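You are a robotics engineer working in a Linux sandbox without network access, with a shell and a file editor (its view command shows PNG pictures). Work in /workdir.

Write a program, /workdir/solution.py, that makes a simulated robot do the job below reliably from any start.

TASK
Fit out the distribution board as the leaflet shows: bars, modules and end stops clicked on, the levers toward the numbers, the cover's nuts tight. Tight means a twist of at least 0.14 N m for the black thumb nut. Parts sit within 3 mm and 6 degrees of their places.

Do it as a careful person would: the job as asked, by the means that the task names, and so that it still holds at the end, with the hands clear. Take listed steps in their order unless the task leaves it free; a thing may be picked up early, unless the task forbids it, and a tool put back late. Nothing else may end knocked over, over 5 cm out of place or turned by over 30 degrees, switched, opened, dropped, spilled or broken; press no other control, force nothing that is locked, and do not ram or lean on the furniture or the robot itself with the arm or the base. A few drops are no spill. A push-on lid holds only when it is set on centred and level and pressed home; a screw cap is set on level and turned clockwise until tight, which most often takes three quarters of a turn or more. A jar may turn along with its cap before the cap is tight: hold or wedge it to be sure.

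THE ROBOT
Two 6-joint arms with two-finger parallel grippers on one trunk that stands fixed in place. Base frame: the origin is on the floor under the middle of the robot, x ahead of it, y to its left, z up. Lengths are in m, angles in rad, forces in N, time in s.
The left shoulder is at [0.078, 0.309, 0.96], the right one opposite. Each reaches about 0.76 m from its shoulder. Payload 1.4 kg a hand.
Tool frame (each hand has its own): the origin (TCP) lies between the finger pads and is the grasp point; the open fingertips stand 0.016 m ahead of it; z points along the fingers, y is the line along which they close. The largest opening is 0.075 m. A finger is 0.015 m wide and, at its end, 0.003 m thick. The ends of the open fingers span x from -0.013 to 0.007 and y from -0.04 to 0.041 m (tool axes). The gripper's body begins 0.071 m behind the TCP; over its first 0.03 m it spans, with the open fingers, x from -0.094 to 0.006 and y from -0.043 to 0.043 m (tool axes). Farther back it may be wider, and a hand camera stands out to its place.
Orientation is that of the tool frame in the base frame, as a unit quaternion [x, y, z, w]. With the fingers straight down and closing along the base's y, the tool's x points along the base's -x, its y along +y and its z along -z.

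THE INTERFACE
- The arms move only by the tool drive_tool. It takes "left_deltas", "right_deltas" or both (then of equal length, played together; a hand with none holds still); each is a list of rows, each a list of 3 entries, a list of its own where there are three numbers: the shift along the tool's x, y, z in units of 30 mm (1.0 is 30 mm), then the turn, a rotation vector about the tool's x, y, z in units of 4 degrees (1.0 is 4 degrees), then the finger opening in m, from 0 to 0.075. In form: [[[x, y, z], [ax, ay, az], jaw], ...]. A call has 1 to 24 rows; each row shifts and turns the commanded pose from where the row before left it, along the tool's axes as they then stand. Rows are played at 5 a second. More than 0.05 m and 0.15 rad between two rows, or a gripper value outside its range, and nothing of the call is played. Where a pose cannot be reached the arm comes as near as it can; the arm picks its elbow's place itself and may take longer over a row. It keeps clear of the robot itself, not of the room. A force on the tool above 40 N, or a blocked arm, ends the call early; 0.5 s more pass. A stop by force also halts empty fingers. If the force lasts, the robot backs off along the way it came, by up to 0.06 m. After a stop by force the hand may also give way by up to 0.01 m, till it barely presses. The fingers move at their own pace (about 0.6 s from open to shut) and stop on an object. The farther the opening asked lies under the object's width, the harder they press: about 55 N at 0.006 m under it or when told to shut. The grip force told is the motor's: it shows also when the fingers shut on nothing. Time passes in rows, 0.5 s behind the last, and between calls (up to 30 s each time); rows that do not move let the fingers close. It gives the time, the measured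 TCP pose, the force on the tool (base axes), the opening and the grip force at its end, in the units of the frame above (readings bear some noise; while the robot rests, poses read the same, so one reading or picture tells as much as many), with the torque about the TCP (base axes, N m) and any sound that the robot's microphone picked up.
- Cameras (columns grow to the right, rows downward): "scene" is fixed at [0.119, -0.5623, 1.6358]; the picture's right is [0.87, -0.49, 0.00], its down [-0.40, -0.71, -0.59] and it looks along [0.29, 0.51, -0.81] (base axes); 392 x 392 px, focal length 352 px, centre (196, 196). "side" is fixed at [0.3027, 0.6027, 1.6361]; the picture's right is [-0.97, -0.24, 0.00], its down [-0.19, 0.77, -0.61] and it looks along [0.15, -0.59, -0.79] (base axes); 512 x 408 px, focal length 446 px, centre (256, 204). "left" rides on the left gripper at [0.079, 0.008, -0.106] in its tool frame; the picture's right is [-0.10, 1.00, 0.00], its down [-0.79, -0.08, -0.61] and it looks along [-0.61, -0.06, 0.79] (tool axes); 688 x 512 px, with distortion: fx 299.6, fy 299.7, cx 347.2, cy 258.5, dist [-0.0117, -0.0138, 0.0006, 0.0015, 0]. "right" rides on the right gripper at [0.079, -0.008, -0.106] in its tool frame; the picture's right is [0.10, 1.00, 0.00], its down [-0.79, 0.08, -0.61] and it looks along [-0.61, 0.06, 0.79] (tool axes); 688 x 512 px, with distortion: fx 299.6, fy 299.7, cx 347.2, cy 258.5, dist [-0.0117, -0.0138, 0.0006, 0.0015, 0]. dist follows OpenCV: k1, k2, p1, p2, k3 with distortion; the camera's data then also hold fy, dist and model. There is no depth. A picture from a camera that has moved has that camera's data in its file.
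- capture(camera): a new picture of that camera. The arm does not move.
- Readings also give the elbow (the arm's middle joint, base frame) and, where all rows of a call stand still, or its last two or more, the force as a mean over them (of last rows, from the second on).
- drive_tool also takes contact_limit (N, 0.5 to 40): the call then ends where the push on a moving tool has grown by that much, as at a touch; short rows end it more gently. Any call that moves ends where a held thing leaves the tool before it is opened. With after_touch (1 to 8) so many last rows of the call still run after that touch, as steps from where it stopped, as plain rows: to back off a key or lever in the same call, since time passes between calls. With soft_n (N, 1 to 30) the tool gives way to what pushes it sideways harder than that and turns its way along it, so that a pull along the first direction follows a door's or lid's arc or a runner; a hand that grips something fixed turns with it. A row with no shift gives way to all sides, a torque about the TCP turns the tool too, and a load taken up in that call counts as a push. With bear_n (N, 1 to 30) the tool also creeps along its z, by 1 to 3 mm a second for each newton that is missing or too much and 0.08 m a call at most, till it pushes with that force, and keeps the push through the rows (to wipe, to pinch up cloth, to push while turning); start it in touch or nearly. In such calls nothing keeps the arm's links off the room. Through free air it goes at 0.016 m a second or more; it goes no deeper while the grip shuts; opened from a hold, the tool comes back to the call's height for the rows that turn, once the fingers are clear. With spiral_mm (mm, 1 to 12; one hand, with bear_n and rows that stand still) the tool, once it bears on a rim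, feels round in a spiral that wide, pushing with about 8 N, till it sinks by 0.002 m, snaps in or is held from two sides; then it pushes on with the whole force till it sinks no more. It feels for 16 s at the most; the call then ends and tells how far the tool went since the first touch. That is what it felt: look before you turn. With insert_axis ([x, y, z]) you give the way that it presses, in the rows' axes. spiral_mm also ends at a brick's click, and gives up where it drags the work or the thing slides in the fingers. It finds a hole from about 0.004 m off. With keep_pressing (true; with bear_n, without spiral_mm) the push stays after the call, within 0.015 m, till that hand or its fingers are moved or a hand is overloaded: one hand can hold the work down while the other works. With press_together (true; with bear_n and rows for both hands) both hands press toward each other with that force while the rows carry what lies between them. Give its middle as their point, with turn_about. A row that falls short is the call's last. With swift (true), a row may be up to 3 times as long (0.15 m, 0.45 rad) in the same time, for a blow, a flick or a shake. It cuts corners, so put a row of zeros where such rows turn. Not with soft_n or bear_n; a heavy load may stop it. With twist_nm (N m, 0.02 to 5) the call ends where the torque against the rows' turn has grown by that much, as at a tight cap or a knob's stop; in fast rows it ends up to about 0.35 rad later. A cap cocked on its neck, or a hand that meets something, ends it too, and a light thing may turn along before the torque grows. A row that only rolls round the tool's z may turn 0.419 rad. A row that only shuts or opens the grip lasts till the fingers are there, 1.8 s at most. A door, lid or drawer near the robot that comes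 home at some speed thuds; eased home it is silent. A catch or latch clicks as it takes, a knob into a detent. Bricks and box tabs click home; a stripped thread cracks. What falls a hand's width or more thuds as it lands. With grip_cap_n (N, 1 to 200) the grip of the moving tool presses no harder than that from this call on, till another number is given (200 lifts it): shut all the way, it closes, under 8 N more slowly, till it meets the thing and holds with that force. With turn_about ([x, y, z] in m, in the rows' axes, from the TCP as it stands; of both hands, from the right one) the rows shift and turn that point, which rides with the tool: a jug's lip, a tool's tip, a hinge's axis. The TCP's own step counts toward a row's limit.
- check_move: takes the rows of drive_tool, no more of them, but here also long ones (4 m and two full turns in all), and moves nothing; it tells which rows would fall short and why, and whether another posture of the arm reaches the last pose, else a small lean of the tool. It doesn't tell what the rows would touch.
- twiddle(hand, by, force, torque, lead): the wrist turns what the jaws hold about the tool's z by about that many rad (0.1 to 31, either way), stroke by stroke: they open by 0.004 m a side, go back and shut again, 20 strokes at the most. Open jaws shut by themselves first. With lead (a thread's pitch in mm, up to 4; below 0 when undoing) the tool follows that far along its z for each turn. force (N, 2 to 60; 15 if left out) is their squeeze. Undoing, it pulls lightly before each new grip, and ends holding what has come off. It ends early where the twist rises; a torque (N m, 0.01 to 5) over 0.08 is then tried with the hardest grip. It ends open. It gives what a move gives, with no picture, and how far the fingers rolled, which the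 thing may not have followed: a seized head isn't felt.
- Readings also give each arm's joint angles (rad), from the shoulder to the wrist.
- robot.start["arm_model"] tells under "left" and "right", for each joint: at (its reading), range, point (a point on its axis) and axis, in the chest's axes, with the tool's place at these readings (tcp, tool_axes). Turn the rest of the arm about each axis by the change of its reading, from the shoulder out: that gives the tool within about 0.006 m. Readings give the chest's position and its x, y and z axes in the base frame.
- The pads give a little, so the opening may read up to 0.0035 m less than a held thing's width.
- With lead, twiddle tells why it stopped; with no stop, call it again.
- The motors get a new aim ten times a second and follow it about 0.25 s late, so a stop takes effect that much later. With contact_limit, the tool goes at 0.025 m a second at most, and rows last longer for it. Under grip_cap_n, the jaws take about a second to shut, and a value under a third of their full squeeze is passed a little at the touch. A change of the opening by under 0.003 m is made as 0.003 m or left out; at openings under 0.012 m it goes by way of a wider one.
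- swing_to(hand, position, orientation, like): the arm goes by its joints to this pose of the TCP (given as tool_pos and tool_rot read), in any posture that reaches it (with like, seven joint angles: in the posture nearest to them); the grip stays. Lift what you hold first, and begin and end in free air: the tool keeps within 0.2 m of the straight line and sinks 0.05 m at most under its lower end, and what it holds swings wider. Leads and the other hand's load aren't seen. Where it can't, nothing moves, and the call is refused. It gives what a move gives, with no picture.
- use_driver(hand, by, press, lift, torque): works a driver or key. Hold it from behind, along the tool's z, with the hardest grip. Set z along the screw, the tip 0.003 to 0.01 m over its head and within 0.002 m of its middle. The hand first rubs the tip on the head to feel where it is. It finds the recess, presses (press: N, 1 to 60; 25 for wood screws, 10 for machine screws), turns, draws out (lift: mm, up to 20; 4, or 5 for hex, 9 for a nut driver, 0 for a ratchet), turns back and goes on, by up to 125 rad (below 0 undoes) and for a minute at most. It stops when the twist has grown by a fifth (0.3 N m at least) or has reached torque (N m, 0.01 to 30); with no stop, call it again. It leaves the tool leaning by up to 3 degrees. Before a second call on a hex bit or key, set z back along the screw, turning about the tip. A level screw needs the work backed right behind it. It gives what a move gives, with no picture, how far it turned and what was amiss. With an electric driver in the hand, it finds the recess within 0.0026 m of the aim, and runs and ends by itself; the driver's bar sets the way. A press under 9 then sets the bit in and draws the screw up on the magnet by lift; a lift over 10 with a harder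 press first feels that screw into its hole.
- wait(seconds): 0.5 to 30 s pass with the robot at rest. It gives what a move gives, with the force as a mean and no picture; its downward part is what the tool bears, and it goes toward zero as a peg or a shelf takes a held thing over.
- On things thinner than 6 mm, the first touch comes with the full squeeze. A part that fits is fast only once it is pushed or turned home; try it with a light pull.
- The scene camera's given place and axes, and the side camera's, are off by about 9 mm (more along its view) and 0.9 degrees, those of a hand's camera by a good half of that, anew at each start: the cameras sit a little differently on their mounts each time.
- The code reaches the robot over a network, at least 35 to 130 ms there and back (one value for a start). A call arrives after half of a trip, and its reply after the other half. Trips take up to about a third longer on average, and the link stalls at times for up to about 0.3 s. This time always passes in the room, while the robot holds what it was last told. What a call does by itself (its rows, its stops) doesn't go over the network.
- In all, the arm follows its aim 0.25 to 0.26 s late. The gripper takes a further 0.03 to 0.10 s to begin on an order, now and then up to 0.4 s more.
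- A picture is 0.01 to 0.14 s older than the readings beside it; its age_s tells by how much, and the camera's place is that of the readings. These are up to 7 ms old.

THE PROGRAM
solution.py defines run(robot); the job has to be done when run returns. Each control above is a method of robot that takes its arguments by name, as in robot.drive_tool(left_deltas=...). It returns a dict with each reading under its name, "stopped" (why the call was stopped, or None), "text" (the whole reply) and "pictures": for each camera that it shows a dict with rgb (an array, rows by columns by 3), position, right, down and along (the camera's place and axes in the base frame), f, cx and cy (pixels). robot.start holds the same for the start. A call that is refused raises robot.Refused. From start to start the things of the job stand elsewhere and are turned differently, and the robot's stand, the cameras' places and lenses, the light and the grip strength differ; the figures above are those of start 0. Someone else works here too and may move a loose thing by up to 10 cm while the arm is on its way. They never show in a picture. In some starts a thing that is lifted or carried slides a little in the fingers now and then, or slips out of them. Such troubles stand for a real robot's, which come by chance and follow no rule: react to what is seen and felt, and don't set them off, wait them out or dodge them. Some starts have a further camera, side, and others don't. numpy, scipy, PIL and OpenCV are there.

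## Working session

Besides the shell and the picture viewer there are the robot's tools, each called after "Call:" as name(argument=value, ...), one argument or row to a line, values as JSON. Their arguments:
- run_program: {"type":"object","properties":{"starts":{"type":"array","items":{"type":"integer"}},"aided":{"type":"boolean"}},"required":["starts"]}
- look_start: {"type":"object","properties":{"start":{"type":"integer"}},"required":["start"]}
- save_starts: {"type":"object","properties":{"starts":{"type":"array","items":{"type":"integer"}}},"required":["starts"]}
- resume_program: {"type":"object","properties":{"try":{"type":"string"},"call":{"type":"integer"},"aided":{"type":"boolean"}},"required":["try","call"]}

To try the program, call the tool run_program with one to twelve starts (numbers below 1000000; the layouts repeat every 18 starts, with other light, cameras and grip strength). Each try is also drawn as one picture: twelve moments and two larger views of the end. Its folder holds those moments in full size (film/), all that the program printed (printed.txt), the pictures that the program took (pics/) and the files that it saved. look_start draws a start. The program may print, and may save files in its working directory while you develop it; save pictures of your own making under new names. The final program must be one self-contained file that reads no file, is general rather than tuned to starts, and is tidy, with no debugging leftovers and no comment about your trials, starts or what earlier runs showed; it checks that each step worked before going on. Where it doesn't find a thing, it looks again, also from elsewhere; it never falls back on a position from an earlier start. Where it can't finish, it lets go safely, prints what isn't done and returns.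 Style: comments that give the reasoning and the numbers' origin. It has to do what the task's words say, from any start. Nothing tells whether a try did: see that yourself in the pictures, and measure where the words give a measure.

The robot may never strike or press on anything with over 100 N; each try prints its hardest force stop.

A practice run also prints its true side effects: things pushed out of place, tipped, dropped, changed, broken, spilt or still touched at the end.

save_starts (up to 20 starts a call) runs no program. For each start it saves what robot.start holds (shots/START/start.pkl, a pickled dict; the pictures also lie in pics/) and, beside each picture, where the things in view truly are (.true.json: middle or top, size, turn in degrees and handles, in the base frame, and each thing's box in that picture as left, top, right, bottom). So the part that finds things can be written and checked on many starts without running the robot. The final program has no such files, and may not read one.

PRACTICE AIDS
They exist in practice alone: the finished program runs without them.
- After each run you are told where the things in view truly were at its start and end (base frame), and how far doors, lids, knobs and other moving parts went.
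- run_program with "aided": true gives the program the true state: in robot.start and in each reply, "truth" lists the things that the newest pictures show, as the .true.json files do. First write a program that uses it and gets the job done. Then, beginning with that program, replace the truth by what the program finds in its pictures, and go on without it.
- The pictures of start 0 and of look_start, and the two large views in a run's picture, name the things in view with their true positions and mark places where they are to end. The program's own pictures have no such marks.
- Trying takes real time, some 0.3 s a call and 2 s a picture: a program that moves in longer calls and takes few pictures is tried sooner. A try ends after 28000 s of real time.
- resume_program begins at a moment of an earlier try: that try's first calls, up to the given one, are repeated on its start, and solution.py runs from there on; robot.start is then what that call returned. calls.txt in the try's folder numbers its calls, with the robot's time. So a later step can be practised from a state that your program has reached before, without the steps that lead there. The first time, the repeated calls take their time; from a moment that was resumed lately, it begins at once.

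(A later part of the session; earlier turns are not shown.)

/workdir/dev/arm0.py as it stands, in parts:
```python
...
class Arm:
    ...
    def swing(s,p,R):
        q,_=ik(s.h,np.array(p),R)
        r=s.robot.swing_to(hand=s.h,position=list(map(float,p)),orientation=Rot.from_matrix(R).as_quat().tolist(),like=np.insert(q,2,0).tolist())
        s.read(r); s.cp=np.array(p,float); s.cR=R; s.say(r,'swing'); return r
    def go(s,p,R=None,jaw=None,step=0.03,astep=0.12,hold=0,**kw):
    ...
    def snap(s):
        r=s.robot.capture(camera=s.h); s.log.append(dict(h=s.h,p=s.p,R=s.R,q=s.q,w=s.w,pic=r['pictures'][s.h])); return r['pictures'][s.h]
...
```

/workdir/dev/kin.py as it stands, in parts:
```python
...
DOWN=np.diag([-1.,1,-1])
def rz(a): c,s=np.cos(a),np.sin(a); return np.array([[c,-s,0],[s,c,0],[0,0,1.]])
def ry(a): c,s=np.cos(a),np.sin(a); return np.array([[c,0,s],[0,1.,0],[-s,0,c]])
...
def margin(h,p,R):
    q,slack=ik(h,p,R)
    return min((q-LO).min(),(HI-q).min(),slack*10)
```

View /workdir/tmp/a.png

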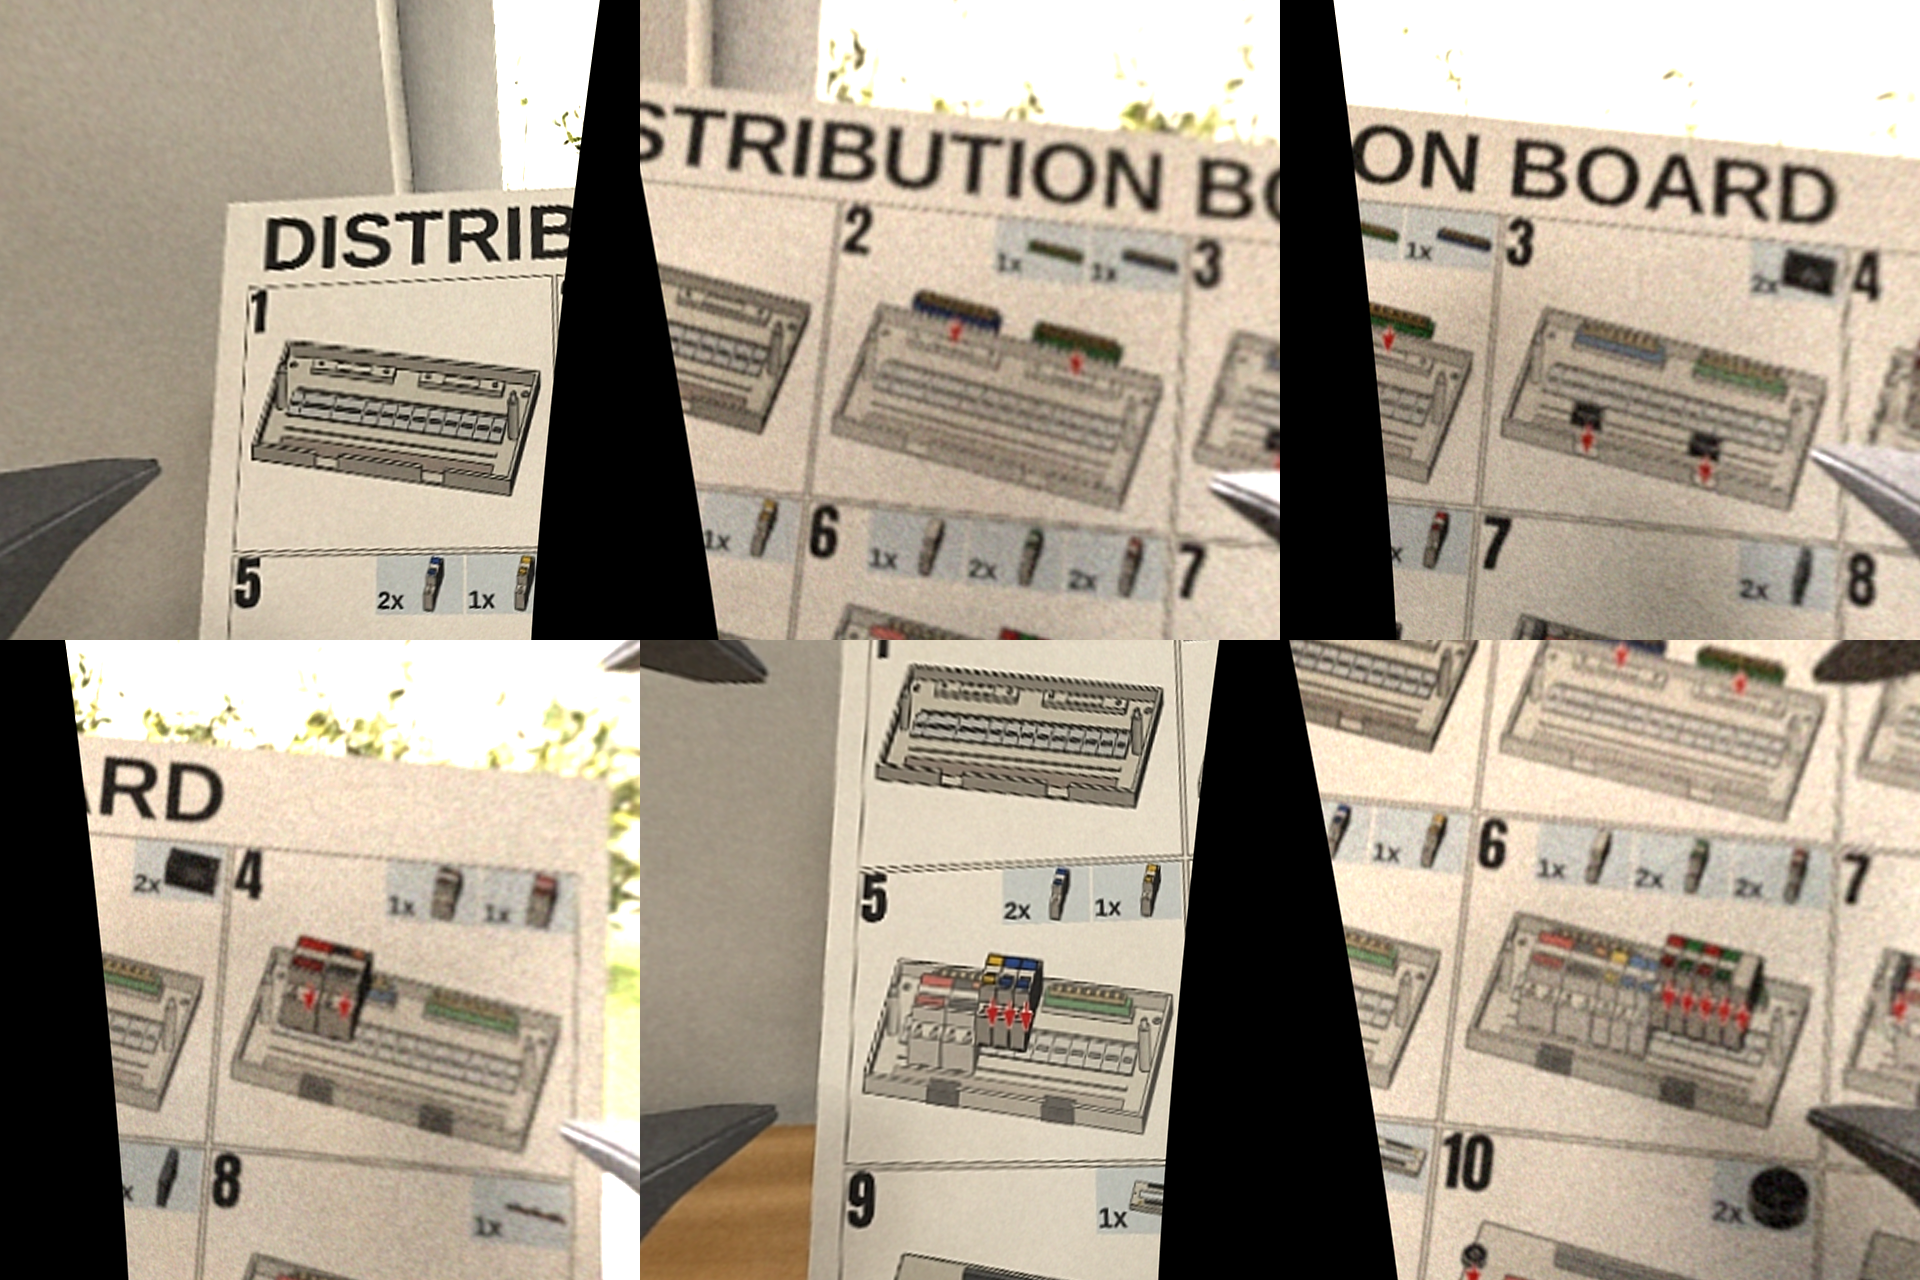

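View /workdir/tmp/b.png

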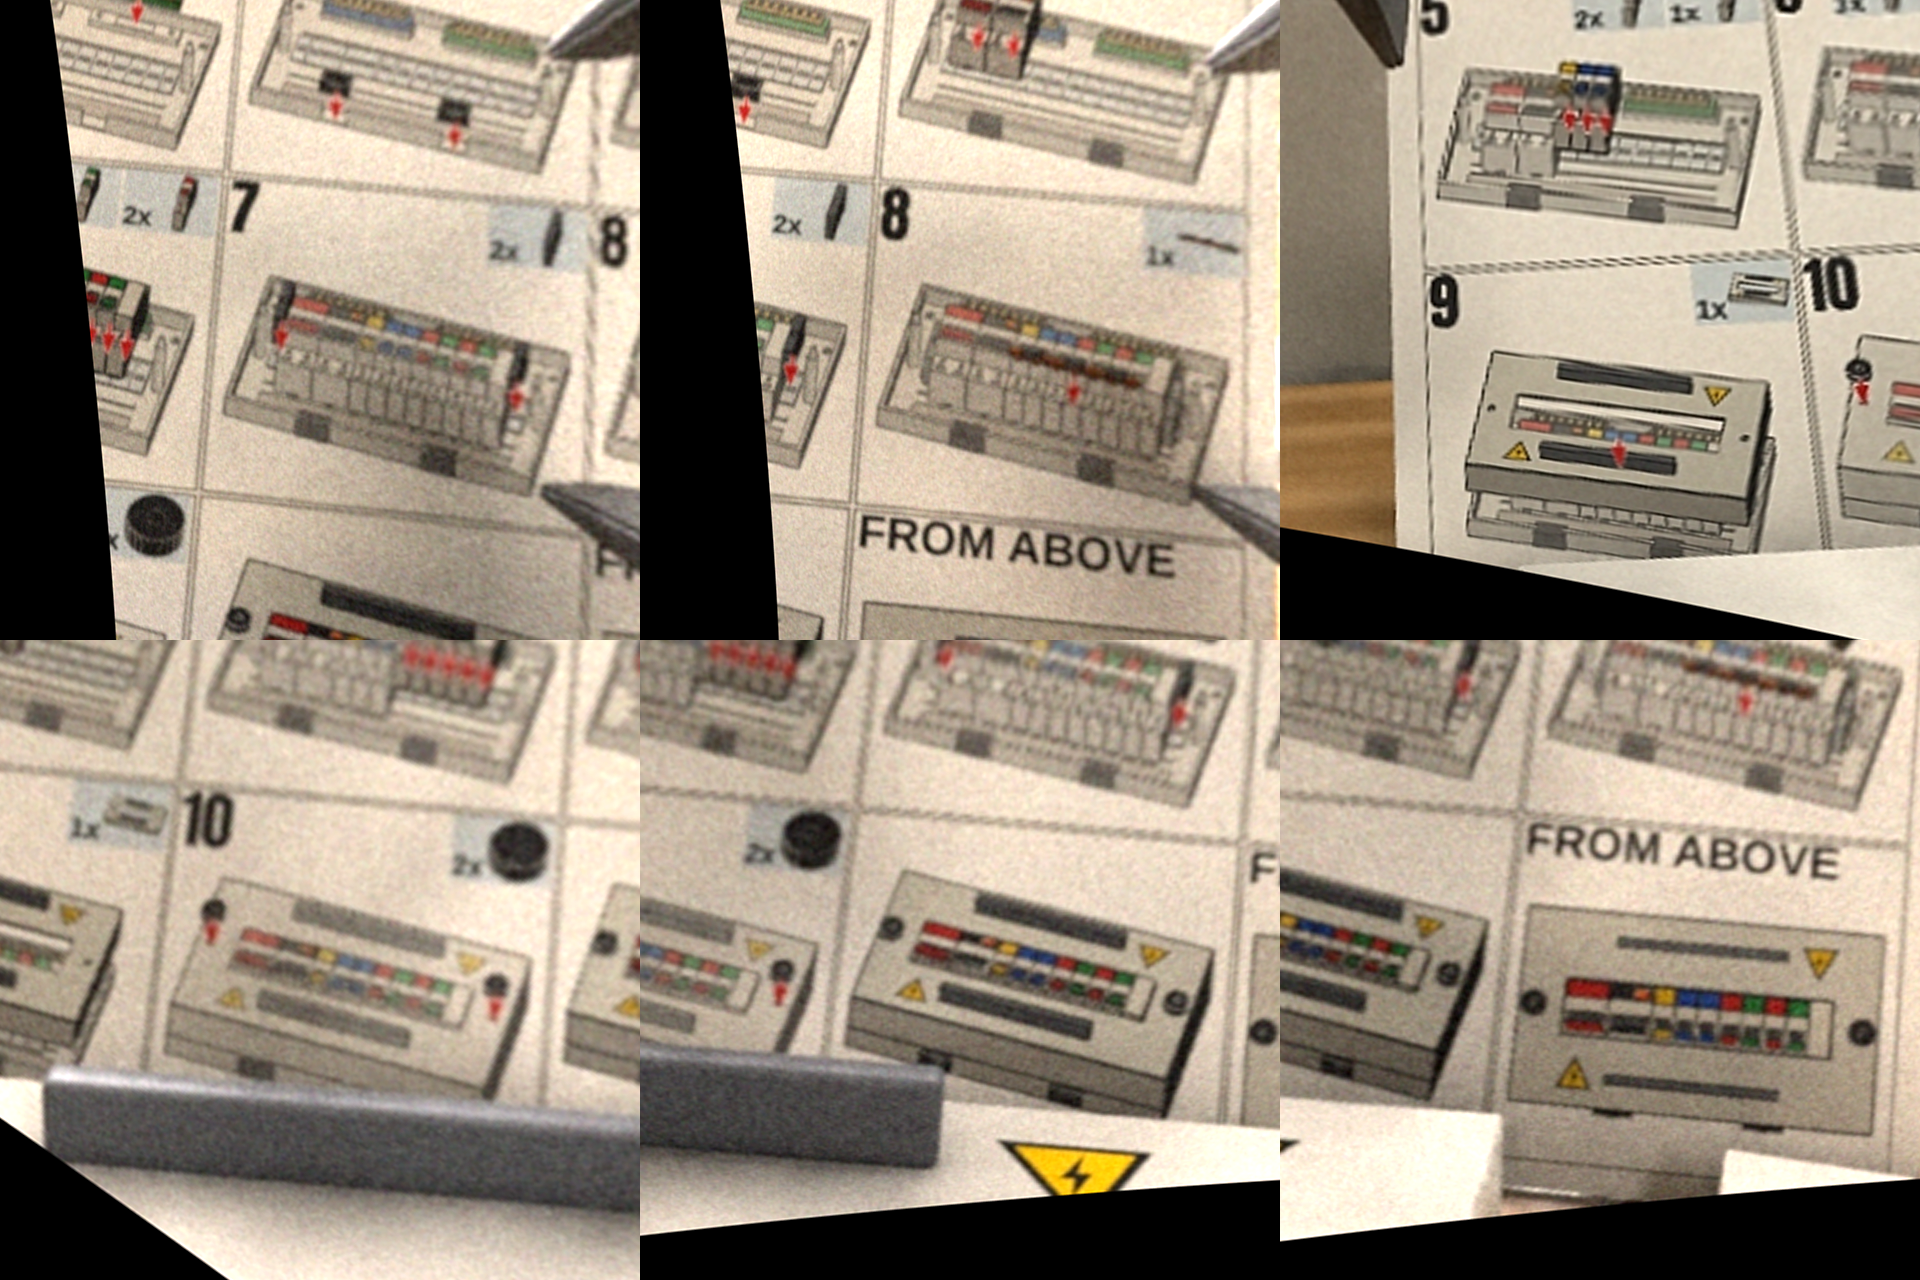

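```bash
cd /workdir
cat >> dev/arm0.py <<'E'
def view_pose(hands,T,az,el,dist,zmin=0.83,amax=28):
    """pose whose camera looks at T from azimuth az (direction of looking), el degrees off the vertical"""
    T=np.array(T,float); want=rz(az*D)@np.array([np.sin(el*D),0,-np.cos(el*D)]); best=None
    rng=np.random.default_rng(0)
    for h in hands:
      for k in range(6000):
        R=rz(rng.uniform(-180,180)*D)@ry(-rng.uniform(0,70)*D)@DOWN@rz(rng.uniform(-180,180)*D)
        dt=R.T@want; a=np.clip(np.arctan2(-dt[0],dt[2]),8*D,amax*D); b=np.clip(np.arcsin(dt[1]),-18*D,18*D)
        dirn=R@np.array([-np.sin(a)*np.cos(b),np.sin(b),np.cos(a)*np.cos(b)])
        sc=np.arccos(np.clip(dirn@want,-1,1))/D+0.15*abs(a/D-18)+0.15*abs(b/D)+(3 if h=='right' else 0)
        if best and sc>best[0]: continue
        c=T-dirn*dist; p=c-R@[0.079,0,-0.106]
        pts=[p+R@v for v in ([0,.04,.016],[0,-.04,.016],[.11,0,-.1],[-.094,.045,-.07],[-.094,-.045,-.07])]
        if min(x[2] for x in pts)<zmin or max(x[0] for x in pts)>0.77 or margin(h,p,R)<0.1: continue
        best=(sc,h,p,R)
    return best
E
cat > tmp/t.py <<'E'
import sys; sys.path.insert(0,'dev')
from arm0 import *
B=('left','right')
V=[('base',[0.49,-0.035,0.75],0,10,0.3,.83),('baseL',[0.49,0.04,0.75],0,10,0.2,.83),('baseR',[0.49,-0.11,0.75],0,10,0.2,.83),
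('baseF',[0.43,-0.035,0.75],0,60,0.2,.83),('baseSL',[0.49,-0.035,0.75],-90,50,0.28,.84),('baseSR',[0.49,-0.035,0.75],90,50,0.28,.84),
('holdL',[0.54,0.02,0.75],0,30,0.17,.8),('holdR',[0.54,-0.09,0.75],0,30,0.17,.8),('postL',[0.49,0.09,0.77],0,55,0.17,.83),('postR',[0.49,-0.16,0.77],0,55,0.17,.83),
('bus',[0.313,0.073,0.745],0,5,0.15,.77),('bus2',[0.313,0.073,0.745],0,50,0.16,.77),('rest',[0.35,-0.04,0.745],0,10,0.15,.78),('rest2',[0.35,-0.04,0.745],60,50,0.16,.78),
('main',[0.365,0.316,0.76],0,0,0.17,.8),('main2',[0.365,0.316,0.76],-45,55,0.18,.8),('main3',[0.365,0.316,0.76],60,55,0.18,.83),
('blue',[0.343,0.208,0.79],0,5,0.16,.84),('blue2',[0.343,0.208,0.78],-68,60,0.18,.84),
('entry',[0.532,0.367,0.75],0,10,0.14,.78),('entry2',[0.532,0.367,0.75],55,60,0.15,.77),('entry3',[0.532,0.367,0.75],-35,60,0.15,.77),
('stop',[0.691,0.212,0.745],0,10,0.16,.78),('stop2',[0.691,0.212,0.745],-50,60,0.16,.78),
('bar',[0.56,0.28,0.745],0,10,0.15,.78),('bar2',[0.56,0.28,0.745],-90,60,0.16,.78),
('gbar',[0.34,-0.21,0.745],0,10,0.15,.78),('gbar2',[0.34,-0.21,0.745],-60,60,0.16,.79),
('nut',[0.381,0.091,0.75],0,30,0.14,.78),('blank',[0.581,-0.366,0.75],0,10,0.18,.83),('rcd',[0.715,-0.26,0.76],70,60,0.2,.83),
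('cover',[0.676,-0.035,0.78],0,30,0.28,.83)]
out=[]
for n,T,az,el,d,z in V:
    b=view_pose(B,T,az,el,d,z)
    while b is None: d+=0.01; b=view_pose(B,T,az,el,d,z)
    print(n,round(b[0]),b[1],b[2],d); out.append((n,T,*b[1:]))
pickle.dump(out,open('tmp/views.pkl','wb'))
E
python3 tmp/t.py
cat > solution.py <<'E'
import sys; sys.path.insert(0,'/workdir/dev')
from arm0 import *
def run(robot):
    sys.stdout=open('log.txt','w',buffering=1)
    A={h:Arm(robot,h) for h in ('left','right')}
    V=pickle.load(open('/workdir/tmp/views.pkl','rb'))
    for h in ('right','left'):
        a=A[h]; s=1 if h=='left' else -1
        for n,T,hh,p,R in V:
            if hh!=h: continue
            up=0.06
            while margin(h,p+[0,0,up],R)<0.02 and up>0: up-=0.01
            try:
                a.swing(p+[0,0,up],R)
            except robot.Refused as e:
                print(n,'refused',e)
                a.swing([0.4,0.25*s,0.99],ry(-30*D)@DOWN)
                try: a.swing(p+[0,0,up],R)
                except robot.Refused as e: continue
            a.go(p+[0,0,0.008],R,hold=2); a.snap(); a.log[-1].update(n=n,T=T)
            a.go(p+[0,0,up],R)
        a.swing([0.3,0.45*s,0.99],ry(-10*D)@DOWN)
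    pickle.dump(A['right'].log+A['left'].log,open('log.pkl','wb'))
E
```

```text
base 1 left [0.4787 0.0105 0.9282] 0.3
baseL 11 left [0.5107 0.0752 0.8479] 0.2
baseR 12 right [ 0.5258 -0.1101  0.849 ] 0.2
baseF 15 left [ 0.3728 -0.0744  0.8424] 0.2
baseSL 0 left [0.4764 0.0592 0.8769] 0.28
baseSR 3 right [ 0.4683 -0.1284  0.8817] 0.28
holdL 2 left [0.558  0.0561 0.8226] 0.17
holdR 4 right [ 0.5642 -0.0973  0.8231] 0.17
postL 2 left [0.4799 0.0733 0.8445] 0.17
postR 2 left [ 0.4814 -0.1474  0.8515] 0.17
bus 4 left [0.3712 0.0636 0.7864] 0.15
bus2 0 left [0.3113 0.0552 0.7973] 0.16
rest 12 left [ 0.3967 -0.0274  0.7984] 0.15
rest2 1 left [ 0.3712 -0.0543  0.8006] 0.16
main 4 left [0.4234 0.2987 0.817 ] 0.17
main2 0 left [0.3443 0.3265 0.8221] 0.18
main3 2 left [0.3614 0.2988 0.8448] 0.18
blue 21 left [0.3822 0.2108 0.8565] 0.16
blue2 1 left [0.3281 0.2283 0.8577] 0.18
entry 14 left [0.5801 0.3548 0.7964] 0.14
entry2 0 left [0.5231 0.3709 0.7934] 0.15
entry3 1 left [0.5348 0.3746 0.7923] 0.15
stop 22 left [0.7124 0.2545 0.8193] 0.16
stop2 1 left [0.6763 0.2091 0.8167] 0.16
bar 15 left [0.5886 0.2405 0.7984] 0.15
bar2 1 left [0.5644 0.2887 0.8008] 0.16
gbar 12 right [ 0.3906 -0.21    0.7963] 0.15
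gbar2 2 left [ 0.3358 -0.2043  0.8118] 0.16
nut 2 left [0.4226 0.0854 0.8006] 0.14
blank 29 right [ 0.5915 -0.3617  0.8469] 0.19
rcd 43 right [ 0.6989 -0.3059  0.8649] 0.2
cover 1 left [ 0.5662 -0.0643  0.8972] 0.28
```

Call:
run_program(
  starts=[0],
)

```text
start 0: the program ran to its end; ended at 132 s after 130 calls; force stops 0; side effects: none; picture: runs/005_start0/film.png
truly, at the start (base frame, m): black cable entry middle [0.532, 0.367, 0.751], turned 145.0 degrees; black cable entry middle [0.541, -0.219, 0.751], turned 108.0 degrees; copper busbar middle [0.313, 0.073, 0.743], turned 101.0 degrees; board cover middle [0.676, -0.035, 0.771], turned -90.0 degrees; wide red main switch middle [0.365, 0.316, 0.758], turned -139.0 degrees; wide black leakage breaker middle [0.715, -0.26, 0.758], turned -85.0 degrees; yellow band breaker middle [0.575, 0.161, 0.778], turned -102.0 degrees; blue band breaker middle [0.343, 0.208, 0.778], turned -68.0 degrees; blue band breaker middle [0.594, -0.281, 0.778], turned -103.0 degrees; red band breaker middle [0.461, -0.242, 0.778], turned -87.0 degrees; green band breaker middle [0.472, 0.216, 0.778], turned -72.0 degrees; red band breaker middle [0.443, 0.141, 0.778], turned -90.0 degrees; green band breaker middle [0.424, -0.332, 0.778], turned -103.0 degrees; plain blank module middle [0.581, -0.366, 0.749], turned 35.0 degrees; grey end stop middle [0.691, 0.212, 0.745], turned -42.0 degrees; black thumb nut middle [0.381, 0.091, 0.747], turned 96.0 degrees
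truly, at the end (base frame, m): black cable entry middle [0.532, 0.367, 0.751], turned 145.0 degrees; black cable entry middle [0.541, -0.219, 0.751], turned 108.0 degrees; copper busbar middle [0.313, 0.073, 0.743], turned 101.0 degrees; board cover middle [0.676, -0.035, 0.771], turned -90.0 degrees; wide red main switch middle [0.365, 0.316, 0.758], turned -139.0 degrees; wide black leakage breaker middle [0.715, -0.26, 0.758], turned -85.0 degrees; yellow band breaker middle [0.575, 0.161, 0.778], turned -102.0 degrees; blue band breaker middle [0.343, 0.208, 0.778], turned -68.0 degrees; blue band breaker middle [0.594, -0.281, 0.778], turned -103.0 degrees; red band breaker middle [0.461, -0.242, 0.778], turned -87.0 degrees; green band breaker middle [0.472, 0.216, 0.778], turned -72.0 degrees; red band breaker middle [0.443, 0.141, 0.778], turned -90.0 degrees; green band breaker middle [0.424, -0.332, 0.778], turned -103.0 degrees; plain blank module middle [0.581, -0.366, 0.749], turned 35.0 degrees; grey end stop middle [0.691, 0.212, 0.745], turned -42.0 degrees; black thumb nut middle [0.381, 0.091, 0.747], turned 96.0 degrees
```

```bash
cd /workdir; cat > dev/show.py <<'E'
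import sys; sys.path.insert(0,'/workdir/dev')
from arm0 import *
import cv2
def proj(p,P):
    Q=np.asarray(P,float)-p['position']; z=Q@p['along']; xn=Q@p['right']/z; yn=Q@p['down']/z
    d=p.get('dist',[0,0,0,0,0]); r2=xn**2+yn**2; k=1+d[0]*r2+d[1]*r2**2
    return np.stack([(xn*k+2*d[2]*xn*yn+d[3]*(r2+2*xn*xn))*p['f']+p['cx'],(yn*k+d[2]*(r2+2*yn*yn)+2*d[3]*xn*yn)*p.get('fy',p['f'])+p['cy']],-1)
def crop(l,half,size,T=None):
    p=l['pic']; T=np.array(l['T'] if T is None else T); d=T-p['position']; r=np.linalg.norm(d); d/=r
    right=np.cross(d,[0,0,1.]); right/=np.linalg.norm(right); dn=np.cross(d,right)
    gx=np.linspace(-half,half,size[0]); gy=np.linspace(-half,half,size[1])*size[1]/size[0]
    uv=proj(p,T+gx[None,:,None]*right+gy[:,None,None]*dn).astype('f4')
    im=cv2.remap(p['rgb'][...,::-1],uv[...,0],uv[...,1],cv2.INTER_CUBIC)
    cv2.putText(im,l['n'],(5,20),0,0.7,(0,255,255),2); return im
def grid(ims,n):
    ims=list(ims)
    while len(ims)%n: ims.append(np.zeros_like(ims[0]))
    return np.vstack([np.hstack(ims[i:i+n]) for i in range(0,len(ims),n)])
E
cat > tmp/t.py <<'E'
import sys; sys.path.insert(0,'dev')
from show import *
L={l['n']:l for l in pickle.load(open('runs/005_start0/log.pkl','rb'))}
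print(list(L))
cv2.imwrite('tmp/a.png',grid([crop(L[n],h,(900,600)) for n,h in (('base',0.17),('baseL',0.1),('baseF',0.13),('baseSL',0.15),('holdL',0.07),('postL',0.07))],2))
cv2.imwrite('tmp/b.png',grid([crop(L[n],h,(600,450)) for n,h in (('bus',0.08),('bus2',0.08),('rest2',0.07),('main',0.07),('main2',0.07),('main3',0.07),('blue',0.07),('blue2',0.07),('nut',0.03))],3))
cv2.imwrite('tmp/c.png',grid([crop(L[n],h,(600,450)) for n,h in (('entry',0.035),('entry2',0.035),('entry3',0.035),('stop',0.05),('stop2',0.05),('bar',0.07),('bar2',0.07),('gbar2',0.07),('rcd',0.07))],3))
E
python3 tmp/t.py
```

```text
['baseR', 'baseSR', 'holdR', 'gbar', 'blank', 'rcd', 'base', 'baseL', 'baseF', 'baseSL', 'holdL', 'postL', 'postR', 'bus', 'bus2', 'rest', 'rest2', 'main', 'main2', 'main3', 'blue', 'blue2', 'entry', 'entry2', 'entry3', 'stop', 'stop2', 'bar', 'bar2', 'gbar2', 'nut', 'cover']
```

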